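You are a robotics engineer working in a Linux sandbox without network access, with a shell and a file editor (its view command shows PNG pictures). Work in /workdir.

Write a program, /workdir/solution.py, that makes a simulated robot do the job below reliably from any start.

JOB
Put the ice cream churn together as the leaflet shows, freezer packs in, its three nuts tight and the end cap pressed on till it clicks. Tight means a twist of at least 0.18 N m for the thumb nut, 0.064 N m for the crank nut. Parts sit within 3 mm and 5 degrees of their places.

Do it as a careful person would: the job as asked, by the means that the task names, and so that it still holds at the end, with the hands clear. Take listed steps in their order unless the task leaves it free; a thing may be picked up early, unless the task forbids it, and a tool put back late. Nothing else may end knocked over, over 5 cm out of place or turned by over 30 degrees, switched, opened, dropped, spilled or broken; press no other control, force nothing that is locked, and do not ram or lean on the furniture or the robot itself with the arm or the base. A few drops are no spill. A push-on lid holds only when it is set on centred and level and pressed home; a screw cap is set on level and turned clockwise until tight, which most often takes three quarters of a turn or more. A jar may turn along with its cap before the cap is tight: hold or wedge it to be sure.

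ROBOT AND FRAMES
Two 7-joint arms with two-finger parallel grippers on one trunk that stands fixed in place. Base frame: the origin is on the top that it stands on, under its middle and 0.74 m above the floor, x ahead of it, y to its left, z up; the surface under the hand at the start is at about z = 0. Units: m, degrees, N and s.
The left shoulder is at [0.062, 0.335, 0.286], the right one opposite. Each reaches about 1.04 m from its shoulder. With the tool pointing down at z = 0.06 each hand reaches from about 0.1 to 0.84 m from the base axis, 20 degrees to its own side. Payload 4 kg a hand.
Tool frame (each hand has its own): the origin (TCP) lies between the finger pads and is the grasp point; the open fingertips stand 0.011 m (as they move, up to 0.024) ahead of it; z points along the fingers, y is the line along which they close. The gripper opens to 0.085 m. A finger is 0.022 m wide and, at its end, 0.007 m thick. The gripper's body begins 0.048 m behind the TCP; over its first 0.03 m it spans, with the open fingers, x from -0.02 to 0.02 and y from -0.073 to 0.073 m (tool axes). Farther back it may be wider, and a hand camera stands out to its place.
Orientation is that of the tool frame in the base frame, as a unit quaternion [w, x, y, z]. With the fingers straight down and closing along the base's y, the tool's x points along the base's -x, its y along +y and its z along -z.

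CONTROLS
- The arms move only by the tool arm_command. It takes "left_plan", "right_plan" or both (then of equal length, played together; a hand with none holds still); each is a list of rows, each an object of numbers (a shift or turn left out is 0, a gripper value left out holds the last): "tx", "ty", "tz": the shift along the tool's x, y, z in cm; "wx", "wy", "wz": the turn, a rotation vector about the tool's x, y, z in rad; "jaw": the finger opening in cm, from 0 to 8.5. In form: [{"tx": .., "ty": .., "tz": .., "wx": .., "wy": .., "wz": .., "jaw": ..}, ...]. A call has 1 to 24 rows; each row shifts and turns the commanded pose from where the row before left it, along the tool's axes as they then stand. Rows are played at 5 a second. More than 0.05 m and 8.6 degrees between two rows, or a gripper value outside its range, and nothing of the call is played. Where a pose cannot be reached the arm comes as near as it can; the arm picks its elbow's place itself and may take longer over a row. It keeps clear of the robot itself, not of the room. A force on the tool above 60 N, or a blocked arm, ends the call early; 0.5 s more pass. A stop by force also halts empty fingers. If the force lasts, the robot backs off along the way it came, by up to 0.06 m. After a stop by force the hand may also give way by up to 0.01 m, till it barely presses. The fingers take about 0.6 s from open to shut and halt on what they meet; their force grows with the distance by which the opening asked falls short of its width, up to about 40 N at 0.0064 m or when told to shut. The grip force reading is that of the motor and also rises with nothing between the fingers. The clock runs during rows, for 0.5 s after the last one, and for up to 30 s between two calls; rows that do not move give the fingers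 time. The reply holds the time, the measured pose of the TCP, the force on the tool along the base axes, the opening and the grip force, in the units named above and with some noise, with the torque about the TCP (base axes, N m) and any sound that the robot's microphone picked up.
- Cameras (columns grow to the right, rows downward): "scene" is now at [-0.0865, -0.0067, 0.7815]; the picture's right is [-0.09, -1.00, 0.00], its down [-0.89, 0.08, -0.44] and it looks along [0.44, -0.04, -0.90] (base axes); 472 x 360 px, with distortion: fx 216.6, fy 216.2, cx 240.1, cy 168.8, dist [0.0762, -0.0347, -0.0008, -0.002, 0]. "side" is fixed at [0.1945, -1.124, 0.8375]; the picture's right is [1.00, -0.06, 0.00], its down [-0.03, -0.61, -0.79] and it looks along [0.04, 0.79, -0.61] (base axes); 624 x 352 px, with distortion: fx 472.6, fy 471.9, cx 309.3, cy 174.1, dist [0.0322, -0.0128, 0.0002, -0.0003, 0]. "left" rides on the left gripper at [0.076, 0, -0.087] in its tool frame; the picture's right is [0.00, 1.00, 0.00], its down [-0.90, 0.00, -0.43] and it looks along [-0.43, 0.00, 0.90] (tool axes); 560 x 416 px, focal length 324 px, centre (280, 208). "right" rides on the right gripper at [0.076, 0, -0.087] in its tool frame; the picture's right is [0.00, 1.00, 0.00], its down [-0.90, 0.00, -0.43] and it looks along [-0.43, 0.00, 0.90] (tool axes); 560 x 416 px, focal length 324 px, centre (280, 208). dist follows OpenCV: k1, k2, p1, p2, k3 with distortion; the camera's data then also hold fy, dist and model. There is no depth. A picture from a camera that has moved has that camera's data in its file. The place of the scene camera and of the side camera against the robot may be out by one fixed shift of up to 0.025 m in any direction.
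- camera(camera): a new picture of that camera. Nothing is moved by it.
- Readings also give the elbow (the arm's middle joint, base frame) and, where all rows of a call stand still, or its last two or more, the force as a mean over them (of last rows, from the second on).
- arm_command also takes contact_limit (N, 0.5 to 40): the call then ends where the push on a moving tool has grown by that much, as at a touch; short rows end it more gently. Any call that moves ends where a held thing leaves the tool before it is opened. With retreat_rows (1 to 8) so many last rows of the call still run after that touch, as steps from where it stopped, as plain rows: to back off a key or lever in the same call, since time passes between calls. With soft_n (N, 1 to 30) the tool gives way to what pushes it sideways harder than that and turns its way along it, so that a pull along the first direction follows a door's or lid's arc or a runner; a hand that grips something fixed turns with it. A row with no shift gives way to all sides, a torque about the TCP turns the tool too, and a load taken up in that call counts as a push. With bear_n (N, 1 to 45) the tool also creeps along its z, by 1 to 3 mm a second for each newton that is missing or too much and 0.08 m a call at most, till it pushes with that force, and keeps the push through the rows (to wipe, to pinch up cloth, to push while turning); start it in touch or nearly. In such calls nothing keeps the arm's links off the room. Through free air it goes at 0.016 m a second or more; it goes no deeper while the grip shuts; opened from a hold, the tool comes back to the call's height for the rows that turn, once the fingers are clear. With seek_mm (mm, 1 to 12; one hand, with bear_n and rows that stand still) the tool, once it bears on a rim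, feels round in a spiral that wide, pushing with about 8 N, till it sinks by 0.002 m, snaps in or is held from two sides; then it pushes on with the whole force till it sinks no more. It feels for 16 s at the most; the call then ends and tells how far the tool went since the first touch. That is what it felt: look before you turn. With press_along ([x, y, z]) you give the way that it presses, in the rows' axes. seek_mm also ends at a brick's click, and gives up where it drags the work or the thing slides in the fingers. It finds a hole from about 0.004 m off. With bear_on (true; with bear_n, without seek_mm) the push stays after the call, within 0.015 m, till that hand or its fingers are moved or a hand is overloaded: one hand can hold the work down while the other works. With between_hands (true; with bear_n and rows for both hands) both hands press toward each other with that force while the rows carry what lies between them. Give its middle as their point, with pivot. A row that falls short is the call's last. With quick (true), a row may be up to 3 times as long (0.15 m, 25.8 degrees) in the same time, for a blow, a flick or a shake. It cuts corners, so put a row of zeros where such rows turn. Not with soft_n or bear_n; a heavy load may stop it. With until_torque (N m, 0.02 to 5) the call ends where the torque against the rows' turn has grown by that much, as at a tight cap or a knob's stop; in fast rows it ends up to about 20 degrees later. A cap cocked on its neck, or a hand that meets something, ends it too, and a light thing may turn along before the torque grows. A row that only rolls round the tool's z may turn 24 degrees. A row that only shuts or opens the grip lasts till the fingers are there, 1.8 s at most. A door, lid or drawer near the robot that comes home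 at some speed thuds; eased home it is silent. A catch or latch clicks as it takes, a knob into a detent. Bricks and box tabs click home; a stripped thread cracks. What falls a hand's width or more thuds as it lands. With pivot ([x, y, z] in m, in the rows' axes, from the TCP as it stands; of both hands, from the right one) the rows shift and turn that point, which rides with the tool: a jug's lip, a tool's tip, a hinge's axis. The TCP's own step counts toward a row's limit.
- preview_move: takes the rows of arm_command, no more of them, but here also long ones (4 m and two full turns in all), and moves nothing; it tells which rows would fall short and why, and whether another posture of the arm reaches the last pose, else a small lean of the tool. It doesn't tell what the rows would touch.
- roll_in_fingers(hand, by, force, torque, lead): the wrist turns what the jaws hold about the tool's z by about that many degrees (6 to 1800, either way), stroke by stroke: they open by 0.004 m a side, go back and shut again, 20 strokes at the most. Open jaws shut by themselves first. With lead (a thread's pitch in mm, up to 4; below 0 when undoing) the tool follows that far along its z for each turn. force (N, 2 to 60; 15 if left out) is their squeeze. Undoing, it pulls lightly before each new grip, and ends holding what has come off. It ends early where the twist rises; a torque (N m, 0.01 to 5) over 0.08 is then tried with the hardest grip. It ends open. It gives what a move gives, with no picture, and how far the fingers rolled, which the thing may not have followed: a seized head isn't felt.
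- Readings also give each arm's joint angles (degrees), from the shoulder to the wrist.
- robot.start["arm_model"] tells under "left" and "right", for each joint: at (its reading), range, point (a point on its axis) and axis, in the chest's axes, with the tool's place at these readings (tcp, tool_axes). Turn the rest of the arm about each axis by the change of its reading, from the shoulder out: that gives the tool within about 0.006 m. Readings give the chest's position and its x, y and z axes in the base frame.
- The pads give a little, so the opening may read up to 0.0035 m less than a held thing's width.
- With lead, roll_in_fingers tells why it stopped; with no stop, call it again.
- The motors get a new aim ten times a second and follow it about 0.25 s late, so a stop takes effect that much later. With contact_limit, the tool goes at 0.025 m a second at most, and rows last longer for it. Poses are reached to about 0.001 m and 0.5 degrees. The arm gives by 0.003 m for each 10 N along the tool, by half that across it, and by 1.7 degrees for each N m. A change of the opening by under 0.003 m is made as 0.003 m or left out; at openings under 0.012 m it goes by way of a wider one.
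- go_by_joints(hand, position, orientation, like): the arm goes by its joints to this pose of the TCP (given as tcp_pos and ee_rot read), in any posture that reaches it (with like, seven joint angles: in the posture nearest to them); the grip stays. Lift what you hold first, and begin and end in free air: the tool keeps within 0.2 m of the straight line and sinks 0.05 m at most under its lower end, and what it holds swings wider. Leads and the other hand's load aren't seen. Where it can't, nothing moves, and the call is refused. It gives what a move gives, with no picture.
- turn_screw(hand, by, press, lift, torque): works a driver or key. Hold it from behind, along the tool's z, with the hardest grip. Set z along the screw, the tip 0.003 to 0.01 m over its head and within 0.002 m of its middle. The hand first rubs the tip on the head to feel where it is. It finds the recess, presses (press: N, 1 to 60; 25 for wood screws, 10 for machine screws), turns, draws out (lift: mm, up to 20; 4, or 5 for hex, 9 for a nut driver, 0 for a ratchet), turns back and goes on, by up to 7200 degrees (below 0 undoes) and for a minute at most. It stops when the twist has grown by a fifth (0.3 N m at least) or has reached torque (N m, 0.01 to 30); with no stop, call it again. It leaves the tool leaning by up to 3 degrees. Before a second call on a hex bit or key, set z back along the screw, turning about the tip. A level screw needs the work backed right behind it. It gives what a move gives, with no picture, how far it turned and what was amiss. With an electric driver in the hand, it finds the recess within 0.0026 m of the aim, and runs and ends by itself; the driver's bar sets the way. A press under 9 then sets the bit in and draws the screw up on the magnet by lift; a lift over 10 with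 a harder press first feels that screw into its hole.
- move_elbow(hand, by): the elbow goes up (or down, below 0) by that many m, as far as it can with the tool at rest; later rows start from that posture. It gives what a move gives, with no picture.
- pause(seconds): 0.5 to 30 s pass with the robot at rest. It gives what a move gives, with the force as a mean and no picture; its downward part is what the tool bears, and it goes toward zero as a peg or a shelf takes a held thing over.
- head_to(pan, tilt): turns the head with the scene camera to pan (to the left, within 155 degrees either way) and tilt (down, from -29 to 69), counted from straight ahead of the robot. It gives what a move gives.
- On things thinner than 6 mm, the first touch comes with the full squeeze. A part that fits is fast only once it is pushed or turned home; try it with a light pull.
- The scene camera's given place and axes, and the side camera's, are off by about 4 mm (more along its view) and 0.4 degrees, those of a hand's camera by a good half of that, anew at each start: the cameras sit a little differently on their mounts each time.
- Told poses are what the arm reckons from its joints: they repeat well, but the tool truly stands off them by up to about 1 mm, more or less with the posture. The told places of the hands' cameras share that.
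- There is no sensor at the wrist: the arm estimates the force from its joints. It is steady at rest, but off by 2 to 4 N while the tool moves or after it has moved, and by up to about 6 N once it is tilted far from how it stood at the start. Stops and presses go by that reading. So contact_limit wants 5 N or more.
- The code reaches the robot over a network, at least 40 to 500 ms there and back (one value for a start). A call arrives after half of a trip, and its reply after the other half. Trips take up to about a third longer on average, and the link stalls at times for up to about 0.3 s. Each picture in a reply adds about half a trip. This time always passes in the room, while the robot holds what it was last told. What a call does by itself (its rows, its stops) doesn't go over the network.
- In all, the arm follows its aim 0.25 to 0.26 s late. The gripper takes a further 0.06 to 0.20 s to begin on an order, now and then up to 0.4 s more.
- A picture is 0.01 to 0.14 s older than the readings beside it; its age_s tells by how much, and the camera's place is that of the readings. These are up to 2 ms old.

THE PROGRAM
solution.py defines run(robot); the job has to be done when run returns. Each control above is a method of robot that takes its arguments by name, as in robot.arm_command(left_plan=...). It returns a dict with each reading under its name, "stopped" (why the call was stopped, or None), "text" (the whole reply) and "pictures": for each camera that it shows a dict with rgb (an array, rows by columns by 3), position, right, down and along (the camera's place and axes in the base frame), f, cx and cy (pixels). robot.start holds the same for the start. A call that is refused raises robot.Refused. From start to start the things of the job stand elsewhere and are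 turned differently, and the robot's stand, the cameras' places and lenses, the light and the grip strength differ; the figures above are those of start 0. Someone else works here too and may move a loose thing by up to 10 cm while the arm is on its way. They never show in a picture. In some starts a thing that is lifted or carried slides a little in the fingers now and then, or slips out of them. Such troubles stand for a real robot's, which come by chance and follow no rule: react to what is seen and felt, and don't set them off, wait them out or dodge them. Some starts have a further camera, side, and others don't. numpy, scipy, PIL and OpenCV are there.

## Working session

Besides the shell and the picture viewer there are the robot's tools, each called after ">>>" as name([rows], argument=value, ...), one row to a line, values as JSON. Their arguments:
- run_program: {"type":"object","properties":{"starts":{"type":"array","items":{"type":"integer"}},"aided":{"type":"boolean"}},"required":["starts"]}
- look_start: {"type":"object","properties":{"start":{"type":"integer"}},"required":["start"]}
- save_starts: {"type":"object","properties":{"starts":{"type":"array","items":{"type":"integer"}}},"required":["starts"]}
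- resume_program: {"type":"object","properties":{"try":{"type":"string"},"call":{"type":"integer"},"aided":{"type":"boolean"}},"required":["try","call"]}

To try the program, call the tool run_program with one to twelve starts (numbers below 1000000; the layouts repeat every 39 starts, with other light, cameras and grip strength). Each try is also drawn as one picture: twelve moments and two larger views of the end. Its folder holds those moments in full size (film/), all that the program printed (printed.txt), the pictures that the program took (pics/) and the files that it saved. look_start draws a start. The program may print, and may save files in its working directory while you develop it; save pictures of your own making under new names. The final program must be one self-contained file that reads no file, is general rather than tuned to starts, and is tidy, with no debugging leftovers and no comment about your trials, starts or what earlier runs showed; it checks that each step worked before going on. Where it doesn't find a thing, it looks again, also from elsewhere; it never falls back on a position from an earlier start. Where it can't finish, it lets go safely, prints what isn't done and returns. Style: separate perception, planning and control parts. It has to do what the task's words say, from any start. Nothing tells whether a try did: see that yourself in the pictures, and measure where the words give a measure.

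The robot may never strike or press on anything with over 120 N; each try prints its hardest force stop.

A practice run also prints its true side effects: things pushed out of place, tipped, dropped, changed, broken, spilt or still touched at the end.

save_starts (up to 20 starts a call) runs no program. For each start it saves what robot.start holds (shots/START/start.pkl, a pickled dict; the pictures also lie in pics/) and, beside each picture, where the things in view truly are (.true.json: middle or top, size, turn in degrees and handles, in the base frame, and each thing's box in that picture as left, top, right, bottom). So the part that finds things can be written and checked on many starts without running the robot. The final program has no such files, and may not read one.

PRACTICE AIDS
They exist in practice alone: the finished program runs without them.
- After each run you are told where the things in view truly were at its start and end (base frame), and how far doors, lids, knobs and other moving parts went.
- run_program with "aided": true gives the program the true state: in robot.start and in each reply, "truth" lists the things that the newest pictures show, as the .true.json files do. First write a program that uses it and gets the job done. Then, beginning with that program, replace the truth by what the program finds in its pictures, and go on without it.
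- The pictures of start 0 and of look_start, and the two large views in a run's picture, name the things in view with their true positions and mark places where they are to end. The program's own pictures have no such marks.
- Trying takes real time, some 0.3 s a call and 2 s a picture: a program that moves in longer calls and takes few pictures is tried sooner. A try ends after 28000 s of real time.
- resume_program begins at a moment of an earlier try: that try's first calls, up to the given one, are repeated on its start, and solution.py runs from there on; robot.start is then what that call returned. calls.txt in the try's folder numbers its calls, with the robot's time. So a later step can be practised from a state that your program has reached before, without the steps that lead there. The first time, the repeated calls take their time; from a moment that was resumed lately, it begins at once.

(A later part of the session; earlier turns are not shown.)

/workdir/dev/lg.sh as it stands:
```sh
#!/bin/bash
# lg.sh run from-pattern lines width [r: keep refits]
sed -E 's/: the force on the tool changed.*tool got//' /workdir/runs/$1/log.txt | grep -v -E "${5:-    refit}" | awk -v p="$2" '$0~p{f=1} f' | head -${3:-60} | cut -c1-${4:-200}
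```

```bash
cd /workdir; cat src/55_space.py src/60_grasp.py
```

```text
# ======================================================================================
# Planning: room for a hand, its load and its arm
# ======================================================================================

class Solid:
    """A union of convex bodies whose distance from points can be told."""

    FAR = 0.03

    def __init__(self, hulls):
        planes = [np.unique(ConvexHull(hull).equations.round(5), axis=0) for hull in hulls]
        self.starts = np.cumsum([0] + [len(group) for group in planes[:-1]])
        self.planes = np.concatenate(planes).astype(np.float32)
        self.corners = np.concatenate(hulls)
        self.low, self.high = self.corners.min(0) - self.FAR, self.corners.max(0) + self.FAR

    def distance(self, pose, points):
        local = apply(inverse(pose), points).astype(np.float32)
        local = local[((local > self.low) & (local < self.high)).all(1)]
        heights = self.planes[:, :3] @ local.T + self.planes[:, 3:]
        return float(np.maximum.reduceat(heights, self.starts).min(initial=self.FAR))


@lru_cache(maxsize=None)
def hand_solid(millimetres):
    return Solid(hand_hulls(millimetres * MM))


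@lru_cache(maxsize=None)
def part_solid(kind):
    return Solid([kind.shape.corners])


def scattered(hull, count=400):
    """Points on the surface of a convex body."""
    faces = hull[ConvexHull(hull).simplices]
    weights = np.random.default_rng(0).dirichlet((1, 1, 1), count)
    return np.r_[hull, np.einsum("nk,nkj->nj", weights, faces[np.arange(count) % len(faces)])]


class Space:
    """The things round an arm as points, dense near a focus, and the floor under them."""

    def __init__(self, scene, things, fixtures, focus=None):
        self.scene = scene
        groups = [*fixtures, *map(scattered, scene.clutter)]
        for thing in things:
            groups.append(apply(thing.pose, thing.kind.shape.coarse))
            if focus is not None:
                fine = apply(thing.pose, thing.kind.shape.fine)
                groups.append(fine[np.linalg.norm(fine - focus, axis=1) < 0.09])
        points = np.concatenate(groups)
        self.points = points[points[:, 2] > (BOARD + 1) * MM]
        self.tall = self.points[self.points[:, 2] > 0.2]
        if focus is not None:
            self.points = self.points[np.linalg.norm(self.points - focus, axis=1) < 0.42]

    def floor_room(self, solid, pose):
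        corners = apply(pose, solid.corners)
        corners = corners[corners[:, 2] < corners[:, 2].min() + BOARD * MM]
        around = 3 * MM * np.array([(1, 0, 0), (-1, 0, 0), (0, 1, 0), (0, -1, 0)])
        return (corners[:, 2] - self.scene.floor(corners + around[:, None])).min()

    def hand_room(self, tool, opening):
        return hand_solid(round(opening / MM)).distance(tool, self.points)

    def arm_room(self, kinematics, joints):
        """Distance of the upper arm's outer part and of the forearm from the tall things."""
        elbow, wrist, _ = kinematics.forward(joints)
        rooms = []
        for a, b in ((0.6 * kinematics.shoulder + 0.4 * elbow, elbow), (elbow, wrist)):
            along = np.clip((self.tall - a) @ (b - a) / ((b - a) @ (b - a)), 0, 1)
            rooms.append(np.linalg.norm(self.tall - a - along[:, None] * (b - a), axis=1).min())
        return min(*rooms, WALL - wrist[0]) - LINK_RADIUS

    def passable(self, kinematics, path, opening, load, room):
        """Whether the hand, the arm and a load (kind, pose in the tool frame) keep room on a path."""
        for joints in path:
            tool = kinematics.forward(joints)[2]
            bodies = [(hand_solid(round(opening / MM)), tool)]
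            if load:
                bodies.append((part_solid(load[0]), tool @ load[1]))
            if self.arm_room(kinematics, joints) < 0.005 or any(
                    min(solid.distance(pose, self.points), self.floor_room(solid, pose)) < room
                    for solid, pose in bodies):
                return False
        return True


def joint_path(start, end):
    return np.linspace(start, end, int(abs(end - start)[:6].max() / 3 + abs(end - start)[6] / 12) + 2)


def hops(kinematics, start, end):
    """A move of the joints, cut up so that the tool keeps near a straight line in each piece."""
    path = np.array([kinematics.forward(joints)[2][:3, 3] for joints in np.linspace(start, end, 9)])
    line = np.linspace(path[0], path[-1], 9)
    if np.linalg.norm(path - line, axis=1).max() < 0.13 and \
            path[:, 2].min() > line[:, 2].min() - 0.035:
        return [end]
    middle = (start + end) / 2
    return hops(kinematics, start, middle) + hops(kinematics, middle, end)


class Router:
    """Finds ways for an arm: straight up, across by the joints and straight down again."""

    TOP = 0.5

    def __init__(self, space, kinematics, opening, load):
        self.space, self.kinematics, self.opening, self.load = space, kinematics, opening, load

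    def is_free(self, a, b, room):
        return self.space.passable(self.kinematics, joint_path(a, b), self.opening, self.load, room)

    def rises(self, joints):
        """Postures that the hand passes on its way straight up, as (height, joints)."""
        tool = self.kinematics.forward(joints)[2]
        least = min(self.space.hand_room(tool, self.opening), 0.003) - 0.002
        found = [(tool[2, 3], joints)]
        for rise in np.arange(0.03, self.TOP - tool[2, 3], 0.03):
            above = self.kinematics.solve(raised(tool, rise))
            if above is None or self.space.hand_room(raised(tool, rise), self.opening) < least:
                break
            found.append((tool[2, 3] + rise, above))
        return found

    def across(self, starts, ends, room):
        """The lowest free move between two columns of postures, or None."""
        tried = set()
        for height in sorted(height for height, _ in starts + ends):
            pair = tuple(max(sum(z <= height for z, _ in column) - 1, 0) for column in (starts, ends))
            stops = [starts[pair[0]][1], ends[pair[1]][1]]
            if pair not in tried and self.is_free(*stops, room):
                return stops
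            tried.add(pair)
        return None

    def climb(self, column, room):
        """A free move from a column of postures to one high above the table, or None."""
        foot = self.kinematics.shoulder * [1, 1, 0]
        angle = bearing(self.kinematics.forward(column[0][1])[2][:3, 3] - foot)
        for (_, low), aside, reach in itertools.product(column, (0, 30, -30), (0.33, 0.45)):
            place = foot + reach * heading_vector(angle + aside) + 0.42 * UP
            high = self.kinematics.solve(shift(*place) @ pointing(angle + aside))
            if high is not None and self.is_free(low, high := np.r_[high[:6], low[6]], room):
                return [low, high]
        return None

    def route(self, joints, target):
        """The pose to rise to and the postures to swing through toward a target, or None."""
        end = self.kinematics.solve(target)
        if end is None:
            return None
        starts, ends = self.rises(joints), self.rises(end)
        for room in (0.02, 0.008, 0.002):
            stops = self.across(starts, ends, room)
            if not stops and (out := self.climb(starts, room)) and (back := self.climb(ends, room)):
                stops = out + back[::-1] if self.is_free(out[1], back[1], room) else None
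            if stops:
                return self.kinematics.forward(stops[0])[2], [
                    hop for a, b in zip(stops, stops[1:]) for hop in hops(self.kinematics, a, b)]
        return None


# ======================================================================================
# Planning: where to grip a part and how to bring it to its place
# ======================================================================================

PITCHES = (0, 10, -10, 20, -20, 30, -30, 38, -38, 45, -45, 52, -52, 60, -60, 75, -75, 90, -90)
STANDOFF = 0.07


def grasp_pose(hold, azimuth, pitch):
    """The tool in a part's frame, set so that the pads' lowest corner is at the hold's depth."""
    side = 1 if pitch >= 0 else -1
    corner = shift(-side * 11 * MM, 0, fingertip(hold.width * MM))
    aside = -side * (11 - abs(pitch) * 19 / 90) * heading_vector(azimuth + 90)
    point = (np.array(hold.point) + aside - hold.depth * UP) * MM
    return shift(*point) @ pointing(azimuth + 90, pitch) @ inverse(corner)


def squared(thing):
    """A thing's pose, with the y of a round one made level."""
    if thing.kind.turns or tilt_of(thing.pose) < 1:
        return thing.pose
    return thing.pose @ turn("z", bearing(thing.pose[2, :2]))


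def crowding(room):
    return (max(0.012 - room, 0) / 0.004) ** 2


def cheapest(options):
    return min(filter(None, options), key=lambda option: option.cost, default=None)


@dataclass
class Pick:
    """A way for an arm to grip a part that lies at a pose."""

    arm: object
    hold: Hold
    pitch: float
    part: np.ndarray
    tool: np.ndarray
    opening: float = 0.0
    cost: float = 0.0

    @property
    def in_hand(self):
        return inverse(self.tool) @ self.part

    @property
    def final(self):
        return self.hold.slant is not None and abs(self.pitch) <= self.hold.slant

    @property
    def standoff(self):
        return self.tool @ shift(z=-STANDOFF)


@dataclass
class Goals:
    """Poses to which a part may be brought from rise above; final if they are in the churn.

    The hand has to be free to roll by each of the rolls there.
    """

    poses: list
    rise: float = 0.05
    final: bool = False
    rolls: tuple = (0,)


@dataclass
class Transfer:
    """A pick of a thing and the pose, one of some goals, to which it brings the thing."""

    thing: Thing
    pick: Pick
    goals: Goals
    goal: np.ndarray
    cost: float


@dataclass
class Seat:
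    """The place of a part on the one that carries it; heights are in mm above that place.

    The part meets the first thing at entry, is clear of the churn at clear and is let go at drop.
    yaws are the turns about z that fit, aside is how far the hand stands back to see the seat
    and twist is the torque to which a nut is tightened.
    """

    kind: Kind
    carrier: Kind
    offset: np.ndarray
    entry: float
    clear: float
    yaws: tuple = tuple(range(0, 360, 15))
    drop: float = 0.0
    aside: float = 0.0
    twist: float = 0.0
    parent: Thing = None
    arms: tuple = ()

    @property
    def pose(self):
        return self.parent.pose @ metres(self.offset)

    @property
    def goals(self):
        return Goals([self.pose @ shift(z=self.drop * MM) @ turn("z", yaw) for yaw in self.yaws],
                     (self.clear - self.drop) * MM, True,
                     (0, 45, -45, 90, -90) if self.twist else (0,))

    def nearest(self, pose):
        """The place of release that takes the least turn from a pose of the part."""
        goals = self.goals.poses
        if self.kind.turns:
            return max(goals, key=lambda goal: goal[:3, 0] @ pose[:3, 0])
        return make_pose(swing(pose[:3, 2], goals[0][:3, 2])[:3, :3] @ pose[:3, :3], goals[0][:3, 3])

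    def place(self, pose):
        """Where a part comes to rest that is let go in about a pose."""
        return self.nearest(pose) @ shift(z=-self.drop * MM)

    def height(self, pose):
        return pose[2, 3] - self.pose[2, 3]


class Planner:
    """Chooses arms, grasps and routes in a scene."""

    GOOD = 12

    def __init__(self, scene, arms):
        self.scene, self.arms, self.failures = scene, arms, []

    def other(self, arm):
        return self.arms[arm is self.arms[0]]

    def avoid(self, arm, tool):
        """Make a pose that did not work dearer for an arm."""
        self.failures.append((arm, tool))

    def space(self, arm, focus=None, without=(), posture=None, extra=()):
        """What surrounds an arm, with the other one parked or in a given posture."""
        other = self.other(arm)
        hulls = other.hulls(other.parking_joints if posture is None else posture)
        fixtures = [*MAST, scattered(MAST[1]), arm.hulls()[0], *hulls[:3], *extra,
                    *(scattered(hull, 40) for hull in hulls[3:])]
        things = [thing for thing in self.scene.things if thing not in without]
        return Space(self.scene, things, fixtures, focus)

    def route(self, arm, target):
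        """A way for an arm from where it is now."""
        space = self.space(arm, posture=self.other(arm).joints)
        return Router(space, arm.kinematics, arm.opening, arm.burden).route(arm.joints, target)

    def reach_cost(self, arm, space, poses):
        """The cost of an arm's postures along straight moves through poses, or None."""
        postures = [arm.kinematics.solve(pose) for pose in poses]
        if any(joints is None for joints in postures) or np.ptp(postures, axis=0).max() > 60:
            return None
        room = space.arm_room(arm.kinematics, postures[0])
        if room < 0.008:
            return None
        travel = abs(postures[0] - arm.joints) @ [2, 1, 0, 1, 1, 1, 0.5] / 500
        failures = sum(who is arm and gap(tool, poses[0]) < 0.015
                       and np.trace(tool[:3, :3].T @ poses[0][:3, :3]) > 2.92
                       for who, tool in self.failures)
        strain = max(map(arm.kinematics.strain, postures))
        return 2 * strain + crowding(room / 3) + travel + 7 * failures

    def picks(self, thing, arms, final):
        """The ways to grip a thing, cheapest first; with final, only those fit for assembly."""
        part, picks = squared(thing), []
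        own = apply(part, thing.kind.shape.fine)
        for arm in arms:
            space = self.space(arm, apply(part, np.array(thing.kind.holds[0].point) * MM), [thing])
            for hold in thing.kind.holds:
                for azimuth, pitch in itertools.product(hold.azimuths, PITCHES):
                    pick = Pick(arm, hold, pitch, part, part @ grasp_pose(hold, azimuth, pitch))
                    if (pick.final or not final) and self._make_room(pick, space, own):
                        picks.append(pick)
        return sorted(picks, key=lambda pick: pick.cost)

    def _make_room(self, pick, space, own):
        """Raise a pick clear of the floor and choose its opening; False if it cannot be made."""
        hold, slope = pick.hold, 180 - tilt_of(pick.tool)
        if slope > 62 or abs(pick.tool[2, 1]) > 0.45:
            return False
        cost = self.reach_cost(pick.arm, space, [pick.tool, pick.standoff, raised(pick.tool, 0.06)])
        if cost is None:
            return False
        shut, wide = (hand_solid(round(hold.width + extra)) for extra in (0, 14))
        lift = max(1.2 * MM - min(space.floor_room(hand, pick.tool) for hand in (shut, wide)), 0)
        if lift > 8 * MM or lift * abs(pick.part[2, 2]) > 0.6 * hold.depth * MM:
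            return False
        pick.tool = raised(pick.tool, lift)
        way = [pick.tool @ shift(z=-back) for back in (0, 0.02, 0.045, STANDOFF)]
        options = []
        for extra in (14, 8):
            opening = (hold.width + extra) * MM
            room = min(space.hand_room(pose, opening) for pose in [*way, raised(pick.tool, 0.04)])
            options.append((crowding(room) + (extra < 10), room, opening))
            if room > 0.008:
                break
        crowd, room, pick.opening = min(options)
        pick.cost = cost + crowd + lift / (2.5 * MM) + abs(pick.pitch) / 12 + (slope / 40) ** 2
        return room > 1.5 * MM and hand_solid(round(hold.width + 8)).distance(pick.tool, own) > 0

    def best_goal(self, arm, space, in_hand, width, goals):
        """The cheapest of the goals for a held part, as (cost, pose), or None."""
        options = []
        for index, goal in enumerate(goals.poses):
            tool = goal @ inverse(in_hand)
            if tilt_of(tool) > 115:
                cost = self.reach_cost(arm, space, [tool, raised(tool, goals.rise)])
                if cost is not None:
                    roll = abs(arm.kinematics.solve(tool)[6]) + max(goals.rolls)
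                    options.append((cost + max(roll - 160, 0) / 10, index, tool))
        best = None
        for cost, index, tool in sorted(options):
            if best and cost > best[0]:
                break
            low = min(space.hand_room(tool @ turn("z", roll), width + 7 * MM) for roll in goals.rolls)
            high = min(space.hand_room(raised(tool, up), width + 7 * MM) for up in (0.008, 0.025, 0.05))
            floor = space.floor_room(hand_solid(round(width / MM)), tool)
            cost += crowding(high) / 2
            if min(low, high) > 1.2 * MM and floor > 0.5 * MM and (not best or cost < best[0]):
                best = cost, goals.poses[index]
        return best

    def _best_transfer(self, thing, picks, goals):
        focus = apply(goals.poses[0], np.array(thing.kind.holds[0].point) * MM)
        spaces = {arm: self.space(arm, focus, [thing]) for arm in self.arms}
        best = None
        for pick in picks:
            if best and pick.cost > best.cost - 1:
                break
            found = self.best_goal(pick.arm, spaces[pick.arm], pick.in_hand, pick.hold.width * MM,
                                   goals)
            if found and (not best or pick.cost + found[0] < best.cost):
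                best = Transfer(thing, pick, goals, found[1], pick.cost + found[0])
        return best

    def finishers(self, seat):
        """The arms that could fit a part into its seat."""
        hold = seat.kind.holds[0]
        focus = apply(seat.pose, np.array(hold.point) * MM)
        grasps = [inverse(grasp_pose(hold, hold.azimuths[0], pitch))
                  for pitch in PITCHES if abs(pitch) <= hold.slant]
        spaces = {arm: self.space(arm, focus) for arm in seat.arms or self.arms}
        return tuple(arm for arm, space in spaces.items() if any(
            self.best_goal(arm, space, grasp, hold.width * MM, seat.goals) for grasp in grasps))

    def direct(self, thing, seat):
        """The best transfer of a thing straight to its seat, or None."""
        return self._best_transfer(thing, self.picks(thing, seat.arms, True), seat.goals)

    def free_spots(self, thing, givers, takers):
        """Level places with room for a thing, in easy reach of a giving and of a taking arm."""
        scene, radius = self.scene, thing.kind.shape.radius
        points = self.space(self.arms[0], without=[thing]).points
        tree = cKDTree(points[points[:, 2] < 0.2, :2])
        spots = []
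        for x, y in itertools.product(np.arange(0.13, 0.56, 0.02), np.arange(-0.7, 0.71, 0.02)):
            spot = np.array([x, y, 0])
            room = tree.query(spot[:2])[0] - radius
            if room > 0.025 and scene.on_table(spot, radius + 0.05) and scene.is_level(
                    spot, radius + 0.015):
                strain = sum(min(max(abs(np.hypot(*(spot - arm.kinematics.shoulder)[:2]) - 0.46)
                                     - 0.16, 0) for arm in arms) for arms in (givers, takers))
                cost = 40 * max(0.09 - room, 0) + 2 * np.linalg.norm(spot - thing.middle)
                spots.append((cost + 30 * strain, spot + scene.floor(spot) * UP))
        kept = []
        for _, spot in sorted(spots, key=lambda spot: spot[0]):
            if all(np.linalg.norm(spot - other) > 0.06 for other in kept):
                kept.append(spot)
        return kept[:14]

    @staticmethod
    def goals_at(kind, spot, rest, yaws=range(0, 360, 20)):
        """The poses of a part that rests on a spot."""
        middle = shift(*-apply(rest, kind.shape.middle)) @ rest
        return Goals([set_on(kind.shape, shift(*spot) @ turn("z", yaw) @ middle, spot[2])
                      for yaw in yaws])

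    @staticmethod
    def _afterwards(transfer, plan, seat):
        """What a plan gives for a thing once it has been transferred."""
        thing = transfer.thing
        before, thing.pose = thing.pose, transfer.goal
        onward = plan(thing, seat)
        thing.pose = before
        return onward

    def stand_up(self, thing, seat):
        """A transfer to a spot on the table from which a thing can go to its seat, or None."""
        picks = [pick for pick in self.picks(thing, self.arms, False) if abs(pick.pitch) < 65]
        if not picks or thing.kind is SHAFT:
            return None
        options = []
        for spot in self.free_spots(thing, {pick.arm for pick in picks}, seat.arms):
            transfer = self._best_transfer(thing, picks, self.goals_at(thing.kind, spot, np.eye(4)))
            if transfer and (onward := self._afterwards(transfer, self.direct, seat)):
                transfer.cost += onward.cost
                options.append(transfer)
                if len(options) > 2 or transfer.cost < picks[0].cost + 7:
                    break
        return cheapest(options)

    def lay_down(self, thing, seat):
        """A transfer that lays a thing where it can be taken up better, or None."""
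        picks = self.picks(thing, self.arms, False)
        if not picks:
            return None
        lying = abs(tilt_of(thing.pose) - 90) < 10
        rest = make_pose(squared(thing)[:3, :3], 0) if lying else ON_SIDE
        plan = self.direct if thing.kind is SHAFT else self.stand_up
        for spot in self.free_spots(thing, {pick.arm for pick in picks}, self.arms)[:5]:
            options = [self._best_transfer(thing, picks, self.goals_at(
                thing.kind, spot, rest, (yaw, yaw + 20, yaw + 40))) for yaw in range(0, 360, 60)]
            for transfer in sorted(filter(None, options), key=lambda option: option.cost):
                if self._afterwards(transfer, plan, seat):
                    return transfer
        return None

    def _choose(self, things, seat):
        direct = cheapest(self.direct(thing, seat) for thing in things)
        if direct and direct.cost < self.GOOD:
            return direct
        return (cheapest([direct, *(self.stand_up(thing, seat) for thing in things)])
                or cheapest(self.lay_down(thing, seat) for thing in things))

    def _has_routes(self, transfer):
        """Whether the arm can get to both ends of a transfer; an end that is shut in is avoided."""
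        pick, arm = transfer.pick, transfer.pick.arm
        router = Router(self.space(arm, without=[transfer.thing]), arm.kinematics,
                        pick.hold.width * MM, (transfer.thing.kind, pick.in_hand))
        goal = transfer.goal @ inverse(pick.in_hand)
        for tool, start in ((pick.tool, pick.tool), (goal, raised(goal, transfer.goals.rise))):
            joints = arm.kinematics.solve(start)
            if joints is None or not router.climb(router.rises(joints), 0.002):
                self.avoid(arm, tool)
                return False
        return True

    def transfer(self, things, seat):
        """The next move for one of some things: to the seat or else to a better spot; or None."""
        for _ in range(8):
            transfer = self._choose(things, seat)
            if transfer is None or self._has_routes(transfer):
                return transfer
        return None

    def spot_for_load(self, arm):
        """A pose on the table in which an arm can leave what it holds, or None."""
        load = arm.load
        thing = Thing(load.thing.kind, arm.part)
        rests = [np.eye(4)] * (thing.kind is not SHAFT) + [ON_SIDE, ON_END, ON_SIDE.T, ON_END.T]
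        spots = self.free_spots(thing, [arm], [arm])[:6]
        for drop, rest, spot in itertools.product((0, 0.006, 0.02), rests, spots):
            goals = self.goals_at(thing.kind, spot + drop * UP, rest)
            if found := self.best_goal(arm, self.space(arm, spot), load.in_hand,
                                       load.hold.width * MM, goals):
                return found[1]
        return None

    def steadying(self, turner, crank):
        """How the other arm can hold the grip of a crank at a pose while one arm turns its nut."""
        holder, hold = self.other(turner), GRIP.holds[0]
        heading = bearing(crank[:3, 3] - turner.kinematics.shoulder)
        turning = shift(*crank[:3, 3] + 0.035 * UP) @ pointing(heading)
        posture = turner.kinematics.solve(turning)
        if posture is None or turner.kinematics.solve(raised(turning, 0.065)) is None:
            return None
        hand = thinned(np.concatenate([scattered(hull, 60) for hull in hand_hulls(0.04)]), 0.015)
        swept = np.concatenate([apply(turning @ turn("z", roll), hand) for roll in range(0, 360, 12)])
        grip = crank @ metres(CRANK_PIN @ shift(z=8))
        space = self.space(holder, grip[:3, 3], self.scene.all_of(CRANK, GRIP), posture,
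                           [thinned(np.r_[swept, swept + 0.03 * UP], 0.008)])
        picks = []
        for offset, slope, side in itertools.product(range(-45, 46, 15), (55, 65, 75, 85), (1, -1)):
            tool = grip @ grasp_pose(hold, offset + 90 * side, slope * side)
            pick = Pick(holder, hold, slope * side, grip, tool, (hold.width + 14) * MM)
            cost = self.reach_cost(holder, space, [tool, pick.standoff, raised(pick.standoff, 0.06)])
            room = cost is not None and min(space.hand_room(pose, pick.opening)
                                            for pose in (tool, pick.standoff))
            if room > 0.008:
                pick.cost = cost + crowding(room / 2) + (offset / 30) ** 2
                picks.append(pick)
        return cheapest(picks)
```

```bash
cd /workdir; for s in 2 10 3; do echo "#### $s"; dev/lg.sh 014_start$s "== step 12" 90 230 "XXXX"; done
```

```text
#### 2
== step 12 thumb nut call 252 t 527 real 934 rss 204
  plan right [134.7 213.2 7.0] pitch 0 hold 0 cost 1.3 final 0.3s
  update v47 thumb nut True [0.3 -1.0 -0.0][0.0 -0.0 -0.0] tilt 3.66e-05 score 0.906
  plan right [135.0 212.2 7.0] pitch 0 hold 0 cost 0.303 final 0.2s
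  close right w 25.6
  grip 262 w 25.6 [0.2 0.1 -0.0][-0.2 0.1 -0.1]
  inhand v48 [-1.1 0.1 0.7][-0.1 -0.5 -0.0] sup 0.801 132
    refit v48 tub [0.2 -1.1 -0.0][0.0 -0.0 0.2] sup 0.716 189
    refit v48 can [0.0 0.1 0.0][0.0 -0.0 -0.0] sup 0.676 14
    refit v48 shaft [0.0 0.0 0.0][0.0 0.0 -0.0] sup 0 0
    refit v48 bridge [-0.6 0.6 0.0][-0.0 -0.0 -0.2] sup 0.744 111
  # 271 arm_ r {'contact_limit': 7} F [-1.6 -1.2 0.3]  stopped in row 4 (right hand)
  lower True short 3.68 [-0.8 -0.1 3.7][-0.3 -0.1 -0.0]
  roll (540 False) True [-0.8 0.0 -0.9][-1.1 0.9 179.9] z 188 t 607
    refit v49 tub [-0.9 0.8 -0.0][-0.0 -0.0 -0.1] sup 0.708 237
  roll (540 False) True [-0.2 -0.5 -1.6][-0.3 -0.4 -0.0] z 185 t 655
    refit v50 tub [0.2 -0.3 -0.0][-0.0 -0.0 -0.0] sup 0.708 257
  roll (540 False) True [0.4 -0.2 -2.6][0.4 -0.2 0.1] z 183 t 703
    refit v51 tub [-0.1 0.1 -0.0][-0.0 -0.0 0.0] sup 0.683 251
  roll (540 False) True [1.2 -0.4 -1.1][0.4 -0.1 0.2] z 184 t 751
    refit v52 tub [0.3 -0.1 -0.0][-0.0 -0.0 0.0] sup 0.694 253
  roll (540 False) True [0.6 -0.9 1.0][0.3 0.5 0.9] z 185 t 804
    refit v53 tub [-0.1 0.1 -0.0][-0.0 0.0 -0.3] sup 0.678 246
  # 287 roll r {'by': 540, 'force': 15, 'torque': 0.25, 'lead': 1.0} F [1.2 -0.9 0.6]  fingers rolled: 348.0|strokes: 6|stopped: the twist at the wrist rose to the torque asked for
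  roll (348 True) True [-0.6 -0.3 0.3][0.1 -0.1 11.0] z 185 t 863
    refit v54 tub [-1.0 -0.1 -0.0][-0.0 -0.0 0.0] sup 0.648 219
  # 290 roll r {'by': 90, 'force': 15, 'torque': 0.25, 'lead': 1.0} F [1.4 -1.0 -0.1]  fingers rolled: 90.0|strokes: 3
  roll (90 False) True [-0.7 0.7 0.6][-0.3 0.0 -30.7] z 187 t 887
    refit v55 tub [-3.0 0.2 -0.0][-0.0 0.0 2.0] sup 0.48 193
  # 293 roll r {'by': 540, 'force': 15, 'torque': 0.25, 'lead': 1.0} F [0.2 -0.4 -0.2]  fingers rolled: 31.0|strokes: 2|stopped: the twist at the wrist rose to the torque asked for
  roll (31 True) True [-0.5 0.5 0.1][0.4 0.7 -155.1] z 186 t 912
    refit v56 tub [1.4 -1.6 -0.0][0.0 -0.0 0.1] sup 0.452 283
  # 296 roll r {'by': 90, 'force': 15, 'torque': 0.25, 'lead': 1.0} F [-0.9 -2.3 -0.9]  fingers rolled: 90.0|strokes: 4
  roll (90 False) True [-1.8 -0.4 1.4][0.3 0.6 -101.4] z 188 t 938
    refit v57 tub [-0.9 -1.5 -0.0][-0.0 0.0 0.0] sup 0.468 228
  roll (349 False) True [-1.1 1.0 0.6][-0.1 -0.1 -13.7] z 188 t 1.01e+03
    refit v58 tub [0.2 -0.6 -0.0][0.0 0.0 -0.2] sup 0.535 248
  # 302 roll r {'by': 540, 'force': 15, 'torque': 0.25, 'lead': 1.0} F [0.6 -1.6 -0.6]  fingers rolled: 2.0|strokes: 2|stopped: the twist at the wrist rose to the torque asked for
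  roll (2 True) True [-1.4 -0.3 -0.1][0.1 0.4 -4.6] z 186 t 1.03e+03
    refit v59 tub [1.4 0.5 -0.0][0.0 -0.0 -0.4] sup 0.483 251
  # 305 roll r {'by': 90, 'force': 15, 'torque': 0.25, 'lead': 1.0} F [0.2 -1.1 -0.7]  fingers rolled: 90.0|strokes: 2
  roll (90 False) True [-2.0 0.1 0.8][0.5 -0.3 -29.6] z 187 t 1.04e+03
  TROUBLE 305 v59 the thumb nut does not get tight
== end 308 t 1054 real 2511 rss 205
#### 10
== step 12 thumb nut call 284 t 588 real 1043 rss 210
  plan right [223.1 248.9 15.0] pitch 0 hold 0 cost 0.626 final 0.4s
  update v53 thumb nut True [2.2 0.5 -0.0][0.0 -0.0 -0.0] tilt 1.43e-05 score 0.895
  plan right [225.3 249.4 15.0] pitch 0 hold 0 cost 0.31 final 0.2s
  close right w 26
  grip 292 w 26 [-0.1 0.2 1.1][0.0 0.3 -0.1]
  inhand v54 [-0.2 0.0 0.5][0.0 0.1 -0.0] sup 0.78 149
    refit v54 tub [0.3 -0.0 -0.0][0.0 0.0 -0.1] sup 0.747 186
    refit v54 can [0.0 0.0 0.0][-0.0 0.0 0.0] sup 0 10
    refit v54 shaft [-0.1 -0.2 0.0][0.0 0.0 -1.0] sup 0.676 60
    refit v54 bridge [-0.0 -0.3 0.0][0.0 -0.0 0.2] sup 0.775 177
  # 300 arm_ r {'contact_limit': 7} F [0.5 -0.8 1.0]  stopped in row 4 (right hand)
  lower True short 5.49 [-0.0 0.2 5.5][0.4 0.1 -0.0]
  roll (540 False) True [0.0 -0.4 -1.1][-0.6 1.6 -179.7] z 190 t 653
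    refit v55 tub [0.2 0.2 0.0][-0.0 0.0 0.2] sup 0.699 211
  roll (540 False) True [0.4 -0.3 -1.1][-0.1 0.4 0.0] z 187 t 701
    refit v56 tub [-0.1 0.2 0.0][-0.0 0.0 0.0] sup 0.685 210
  roll (540 False) True [0.0 0.4 -0.8][-0.1 0.1 -0.2] z 186 t 750
    refit v57 tub [0.2 -0.1 -0.0][-0.0 0.0 -0.0] sup 0.717 207
  roll (540 False) True [0.2 -0.5 -1.2][0.6 -0.1 0.5] z 184 t 798
    refit v58 tub [0.1 0.0 -0.0][-0.0 -0.0 0.0] sup 0.696 197
  # 313 roll r {'by': 540, 'force': 15, 'torque': 0.25, 'lead': 1.0} F [1.0 -0.7 0.2]  fingers rolled: 2.0|strokes: 2|stopped: the twist at the wrist rose to the torque asked for
  roll (2 True) True [0.0 0.2 -0.1][0.0 -0.1 -8.0] z 184 t 811
    refit v59 tub [-0.3 0.2 0.0][-0.0 0.0 -0.2] sup 0.742 185
  # 316 roll r {'by': 90, 'force': 15, 'torque': 0.25, 'lead': 1.0} F [0.4 -0.1 0.5]  fingers rolled: 90.0|strokes: 3
  roll (90 False) True [0.2 0.0 -0.2][0.0 -0.2 -30.5] z 184 t 836
    refit v60 tub [0.2 0.0 0.0][-0.0 -0.0 0.0] sup 0.723 217
  # 319 roll r {'by': 540, 'force': 15, 'torque': 0.25, 'lead': 1.0} F [0.2 -0.2 -0.5]  fingers rolled: 103.0|strokes: 3|stopped: the twist at the wrist rose to the torque asked for
  roll (103 True) True [-0.3 0.1 0.4][0.2 0.4 116.8] z 183 t 863
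    refit v61 tub [-0.4 -0.4 0.0][-0.0 -0.0 0.2] sup 0.651 142
  # 322 roll r {'by': 90, 'force': 15, 'torque': 0.25, 'lead': 1.0} F [-0.3 -0.6 0.3]  fingers rolled: 61.0|strokes: 4|stopped: the twist at the wrist rose to the torque asked for
  roll (61 True) True [1.0 0.3 0.2][0.2 -0.1 -62.2] z 181 t 886
    refit v62 tub [-0.3 1.1 0.0][-0.0 0.0 0.4] sup 0.726 74
    refit v62 can [0.0 0.0 0.0][-0.0 0.0 -0.0] sup 0 8
    refit v62 shaft [2.1 1.6 -0.0][-0.0 0.0 -1.0] sup 0.561 53
    refit v62 bridge [-1.6 -1.0 0.0][0.0 -0.0 -1.4] sup 0.515 291
  measure v62 thumb nut [0.8 2.4 5.1][-0.2 -1.3 0.0] sup 0.755 75
== step 13 thumb nut call 324 t 888 real 1878 rss 210
  TROUBLE 324 v62 the place of the thumb nut is out of reach
== step 13 thumb nut call 324 t 888 real 1878 rss 210
  TROUBLE 324 v62 the place of the thumb nut is out of reach
== step 13 thumb nut call 324 t 888 real 1879 rss 210
  TROUBLE 324 v62 the place of the thumb nut is out of reach
== step 13 thumb nut call 324 t 888 real 1879 rss 210
  TROUBLE 324 v62 the place of the thumb nut is out of reach
== step 13 thumb nut call 324 t 888 real 1880 rss 210
  TROUBLE 324 v62 the place of the thumb nut is out of reach
== step 13 thumb nut call 324 t 888 real 1880 rss 210
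  TROUBLE 324 v62 the place of the thumb nut is out of reach
== step 13 thumb nut call 324 t 888 real 1881 rss 210
  TROUBLE 324 v62 the place of the thumb nut is out of reach
== step 13 thumb nut call 324 t 888 real 1881 rss 210
  TROUBLE 324 v62 the place of the thumb nut is out of reach
== end 326 t 900 real 1892 rss 210
#### 3
== step 12 thumb nut call 267 t 623 real 1074 rss 208
  plan left [295.7 656.3 15.0] pitch 0 hold 0 cost 1.03 final 0.3s
  update v49 thumb nut True [-0.8 -0.1 0.0][-0.0 0.0 -0.0] tilt 8.25e-05 score 0.87
  plan left [294.9 656.2 15.0] pitch 0 hold 0 cost 0.679 final 0.2s
  close left w 26
  grip 275 w 26 [0.0 -0.1 -0.2][0.1 0.5 0.0]
  inhand v50 [-0.6 0.0 0.3][0.1 -0.0 -0.0] sup 0.703 146
    refit v50 tub [0.4 -0.0 -0.0][0.0 -0.0 0.2] sup 0.664 272
    refit v50 can [0.0 0.0 0.0][-0.0 -0.0 -0.0] sup 0 0
    refit v50 shaft [-0.8 0.6 0.0][0.0 -0.0 0.9] sup 0.683 79
    refit v50 bridge [-0.5 1.4 0.0][-0.0 -0.0 -0.2] sup 0.654 342
  # 283 arm_ l {'contact_limit': 7} F [0.2 4.2 1.4]  stopped in row 3 (left hand)
  lower True short 5.36 [-0.6 0.7 5.4][-0.0 -0.0 0.0]
  roll (540 False) True [-0.3 0.0 -1.2][0.4 -0.2 -0.1] z 188 t 701
    refit v51 tub [-0.1 0.1 -0.0][0.0 -0.0 0.2] sup 0.666 228
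  roll (540 False) True [0.1 0.4 -1.3][-0.6 0.2 0.1] z 187 t 748
    refit v52 tub [0.0 -0.2 -0.0][0.0 -0.0 -0.1] sup 0.647 256
  roll (540 False) True [-0.5 1.0 -0.7][-0.2 0.4 0.0] z 186 t 796
    refit v53 tub [0.2 0.1 -0.0][0.0 -0.0 0.1] sup 0.659 254
  roll (540 False) True [-0.4 0.8 -1.6][0.1 -0.6 -0.2] z 183 t 844
    refit v54 tub [0.2 -0.1 -0.0][0.0 -0.0 0.1] sup 0.64 239
  # 296 roll l {'by': 540, 'force': 15, 'torque': 0.25, 'lead': 1.0} F [0.1 0.8 -1.0]  fingers rolled: 31.0|strokes: 2|stopped: the twist at the wrist rose to the torque asked for
  roll (31 True) True [0.4 0.3 -0.4][0.1 -0.2 26.5] z 184 t 860
    refit v55 tub [-0.2 -0.2 -0.0][0.0 -0.0 -0.2] sup 0.589 228
  # 299 roll l {'by': 90, 'force': 15, 'torque': 0.25, 'lead': 1.0} F [-0.2 1.4 -1.0]  fingers rolled: 60.0|strokes: 4|stopped: the twist at the wrist rose to the torque asked for
  roll (60 True) True [-0.4 0.4 -0.5][-0.2 -0.2 -4.9] z 185 t 886
    refit v56 tub [0.9 -0.4 -0.0][0.0 -0.0 0.5] sup 0.482 252
    refit v56 can [-0.9 1.2 0.0][-0.0 -0.0 -0.0] sup 0.539 41
    refit v56 shaft [0.1 0.6 -0.0][-0.0 -0.0 0.0] sup 0.602 131
    refit v56 bridge [-0.3 0.8 -0.0][-0.0 -0.0 -0.0] sup 0.733 424
  measure v56 thumb nut [-0.4 0.5 -1.6][0.6 -0.5 0.0] sup 0.74 111
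== step 13 thumb nut call 301 t 887 real 1788 rss 208
  plan left [220.6 658.6 15.0] pitch 0 hold 0 cost 0.648 final 0.2s
  update v57 thumb nut True [-0.8 -0.1 -0.0][-0.0 -0.0 -0.0] tilt 2.52e-05 score 0.854
  plan left [219.8 658.6 15.0] pitch 0 hold 0 cost 0.527 final 0.2s
  close left w 26
  grip 307 w 26 [0.1 -0.3 0.3][0.2 0.0 -0.0]
  inhand v58 [-0.4 -0.0 0.5][0.0 -0.2 -0.0] sup 0.716 147
    refit v58 tub [0.1 0.8 -0.0][0.0 0.0 -0.4] sup 0.52 199
    refit v58 can [0.0 0.0 0.0][-0.0 0.0 0.0] sup 0 0
    refit v58 shaft [0.3 -2.0 -0.0][0.0 -0.0 3.2] sup 0.48 90
    refit v58 bridge [-0.1 1.1 -0.0][-0.0 -0.0 -0.1] sup 0.624 266
  inhand v62 [-0.2 0.0 0.2][0.0 -0.3 -0.0] sup 0.719 146
    refit v62 tub [-0.2 0.9 -0.0][0.0 -0.0 -0.3] sup 0.512 212
    refit v62 can [0.0 0.0 0.0][-0.0 0.0 0.0] sup 0 0
    refit v62 shaft [0.4 -3.0 -0.0][0.0 -0.0 1.2] sup 0.496 86
    refit v62 bridge [-0.5 -2.7 -0.0][0.0 -0.0 -0.8] sup 0.399 336
  inhand v66 [0.1 0.0 -0.1][0.0 -0.1 0.0] sup 0.718 147
    refit v66 tub [-0.1 1.0 -0.0][0.0 -0.0 -0.3] sup 0.484 213
    refit v66 can [0.0 0.0 0.0][-0.0 0.0 0.0] sup 0 0
    refit v66 shaft [0.5 -2.9 -0.0][0.0 0.0 1.2] sup 0.524 88
    refit v66 bridge [-0.7 -3.0 -0.0][0.0 -0.0 -0.6] sup 0.405 336
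  TROUBLE 333 v69 the thumb nut does not go into its place
  inhand v70 [-0.2 -0.0 0.4][0.1 0.4 -0.0] sup 0.737 145
== step 13 thumb nut call 339 t 964 real 1899 rss 211
  plan left [130.0 -140.0 7.0] pitch 0 hold 0 cost 0.343 final 0.2s
  update v71 thumb nut True [0.0 -1.7 0.0][-0.0 -0.0 0.0] tilt 7.54e-05 score 0.83
  plan left [130.0 -141.7 7.0] pitch 0 hold 0 cost 0.346 final 0.2s
  close left w 26
  grip 345 w 26 [0.5 -0.2 -0.1][-0.0 0.2 0.1]
  inhand v72 [-0.5 0.0 0.3][0.1 -0.9 0.0] sup 0.754 147
    refit v72 tub [-1.9 -0.3 -0.0][-0.0 0.0 0.7] sup 0.523 228
    refit v72 can [-0.7 -0.1 -0.0][0.0 -0.0 0.0] sup 0.797 16
    refit v72 shaft [0.0 0.0 0.0][-0.0 0.0 0.0] sup 0 0
    refit v72 bridge [-1.2 -0.5 0.0][0.0 0.0 -0.2] sup 0.506 236
  inhand v76 [-0.1 -0.0 0.1][0.1 -0.3 -0.0] sup 0.746 147
    refit v76 tub [-2.2 0.2 -0.0][-0.0 -0.0 -0.8] sup 0.508 224
    refit v76 can [-0.9 -0.2 0.0][0.0 -0.0 0.0] sup 0.783 15
    refit v76 shaft [0.0 0.0 0.0][-0.0 0.0 0.0] sup 0 0
    refit v76 bridge [-1.5 -0.4 0.0][0.0 0.0 -0.2] sup 0.516 232
  inhand v80 [0.1 0.0 -0.1][0.0 0.1 0.0] sup 0.738 147
    refit v80 tub [-2.1 0.0 -0.0][-0.0 0.0 0.6] sup 0.516 224
    refit v80 can [-0.7 -0.1 0.0][0.0 -0.0 0.0] sup 0.813 15
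    refit v80 shaft [0.0 0.0 0.0][-0.0 0.0 0.0] sup 0 0
    refit v80 bridge [-1.4 -0.4 0.0][0.0 0.0 -0.1] sup 0.533 228
  TROUBLE 370 v83 the thumb nut does not go into its place
  inhand v84 [-0.4 -0.0 0.9][0.0 0.7 0.0] sup 0.748 145
== step 13 thumb nut call 376 t 1027 real 2004 rss 221
  plan left [130.0 -140.0 7.0] pitch 0 hold 0 cost 0.344 final 0.2s
  update v85 thumb nut True [0.7 -1.4 0.0][-0.0 -0.0 -0.0] tilt 4.73e-05 score 0.836
  plan left [130.7 -141.4 7.0] pitch 0 hold 0 cost 0.342 final 0.2s
  close left w 26
  grip 382 w 26 [0.3 0.1 1.0][-0.2 0.3 -0.1]
  inhand v86 [-0.7 0.0 0.2][0.0 -0.9 0.0] sup 0.746 146
    refit v86 tub [-2.0 -0.3 -0.0][-0.0 0.0 0.7] sup 0.511 226
    refit v86 can [-0.7 -0.1 0.0][0.0 -0.0 0.0] sup 0.843 15
    refit v86 shaft [0.0 0.0 0.0][-0.0 0.0 0.0] sup 0 0
    refit v86 bridge [-1.2 -0.7 -0.0][0.0 0.0 -0.2] sup 0.528 236
  inhand v90 [-0.1 -0.0 0.1][0.0 0.0 0.0] sup 0.745 146
    refit v90 tub [-2.1 -0.1 -0.0][-0.0 0.0 0.7] sup 0.501 226
```

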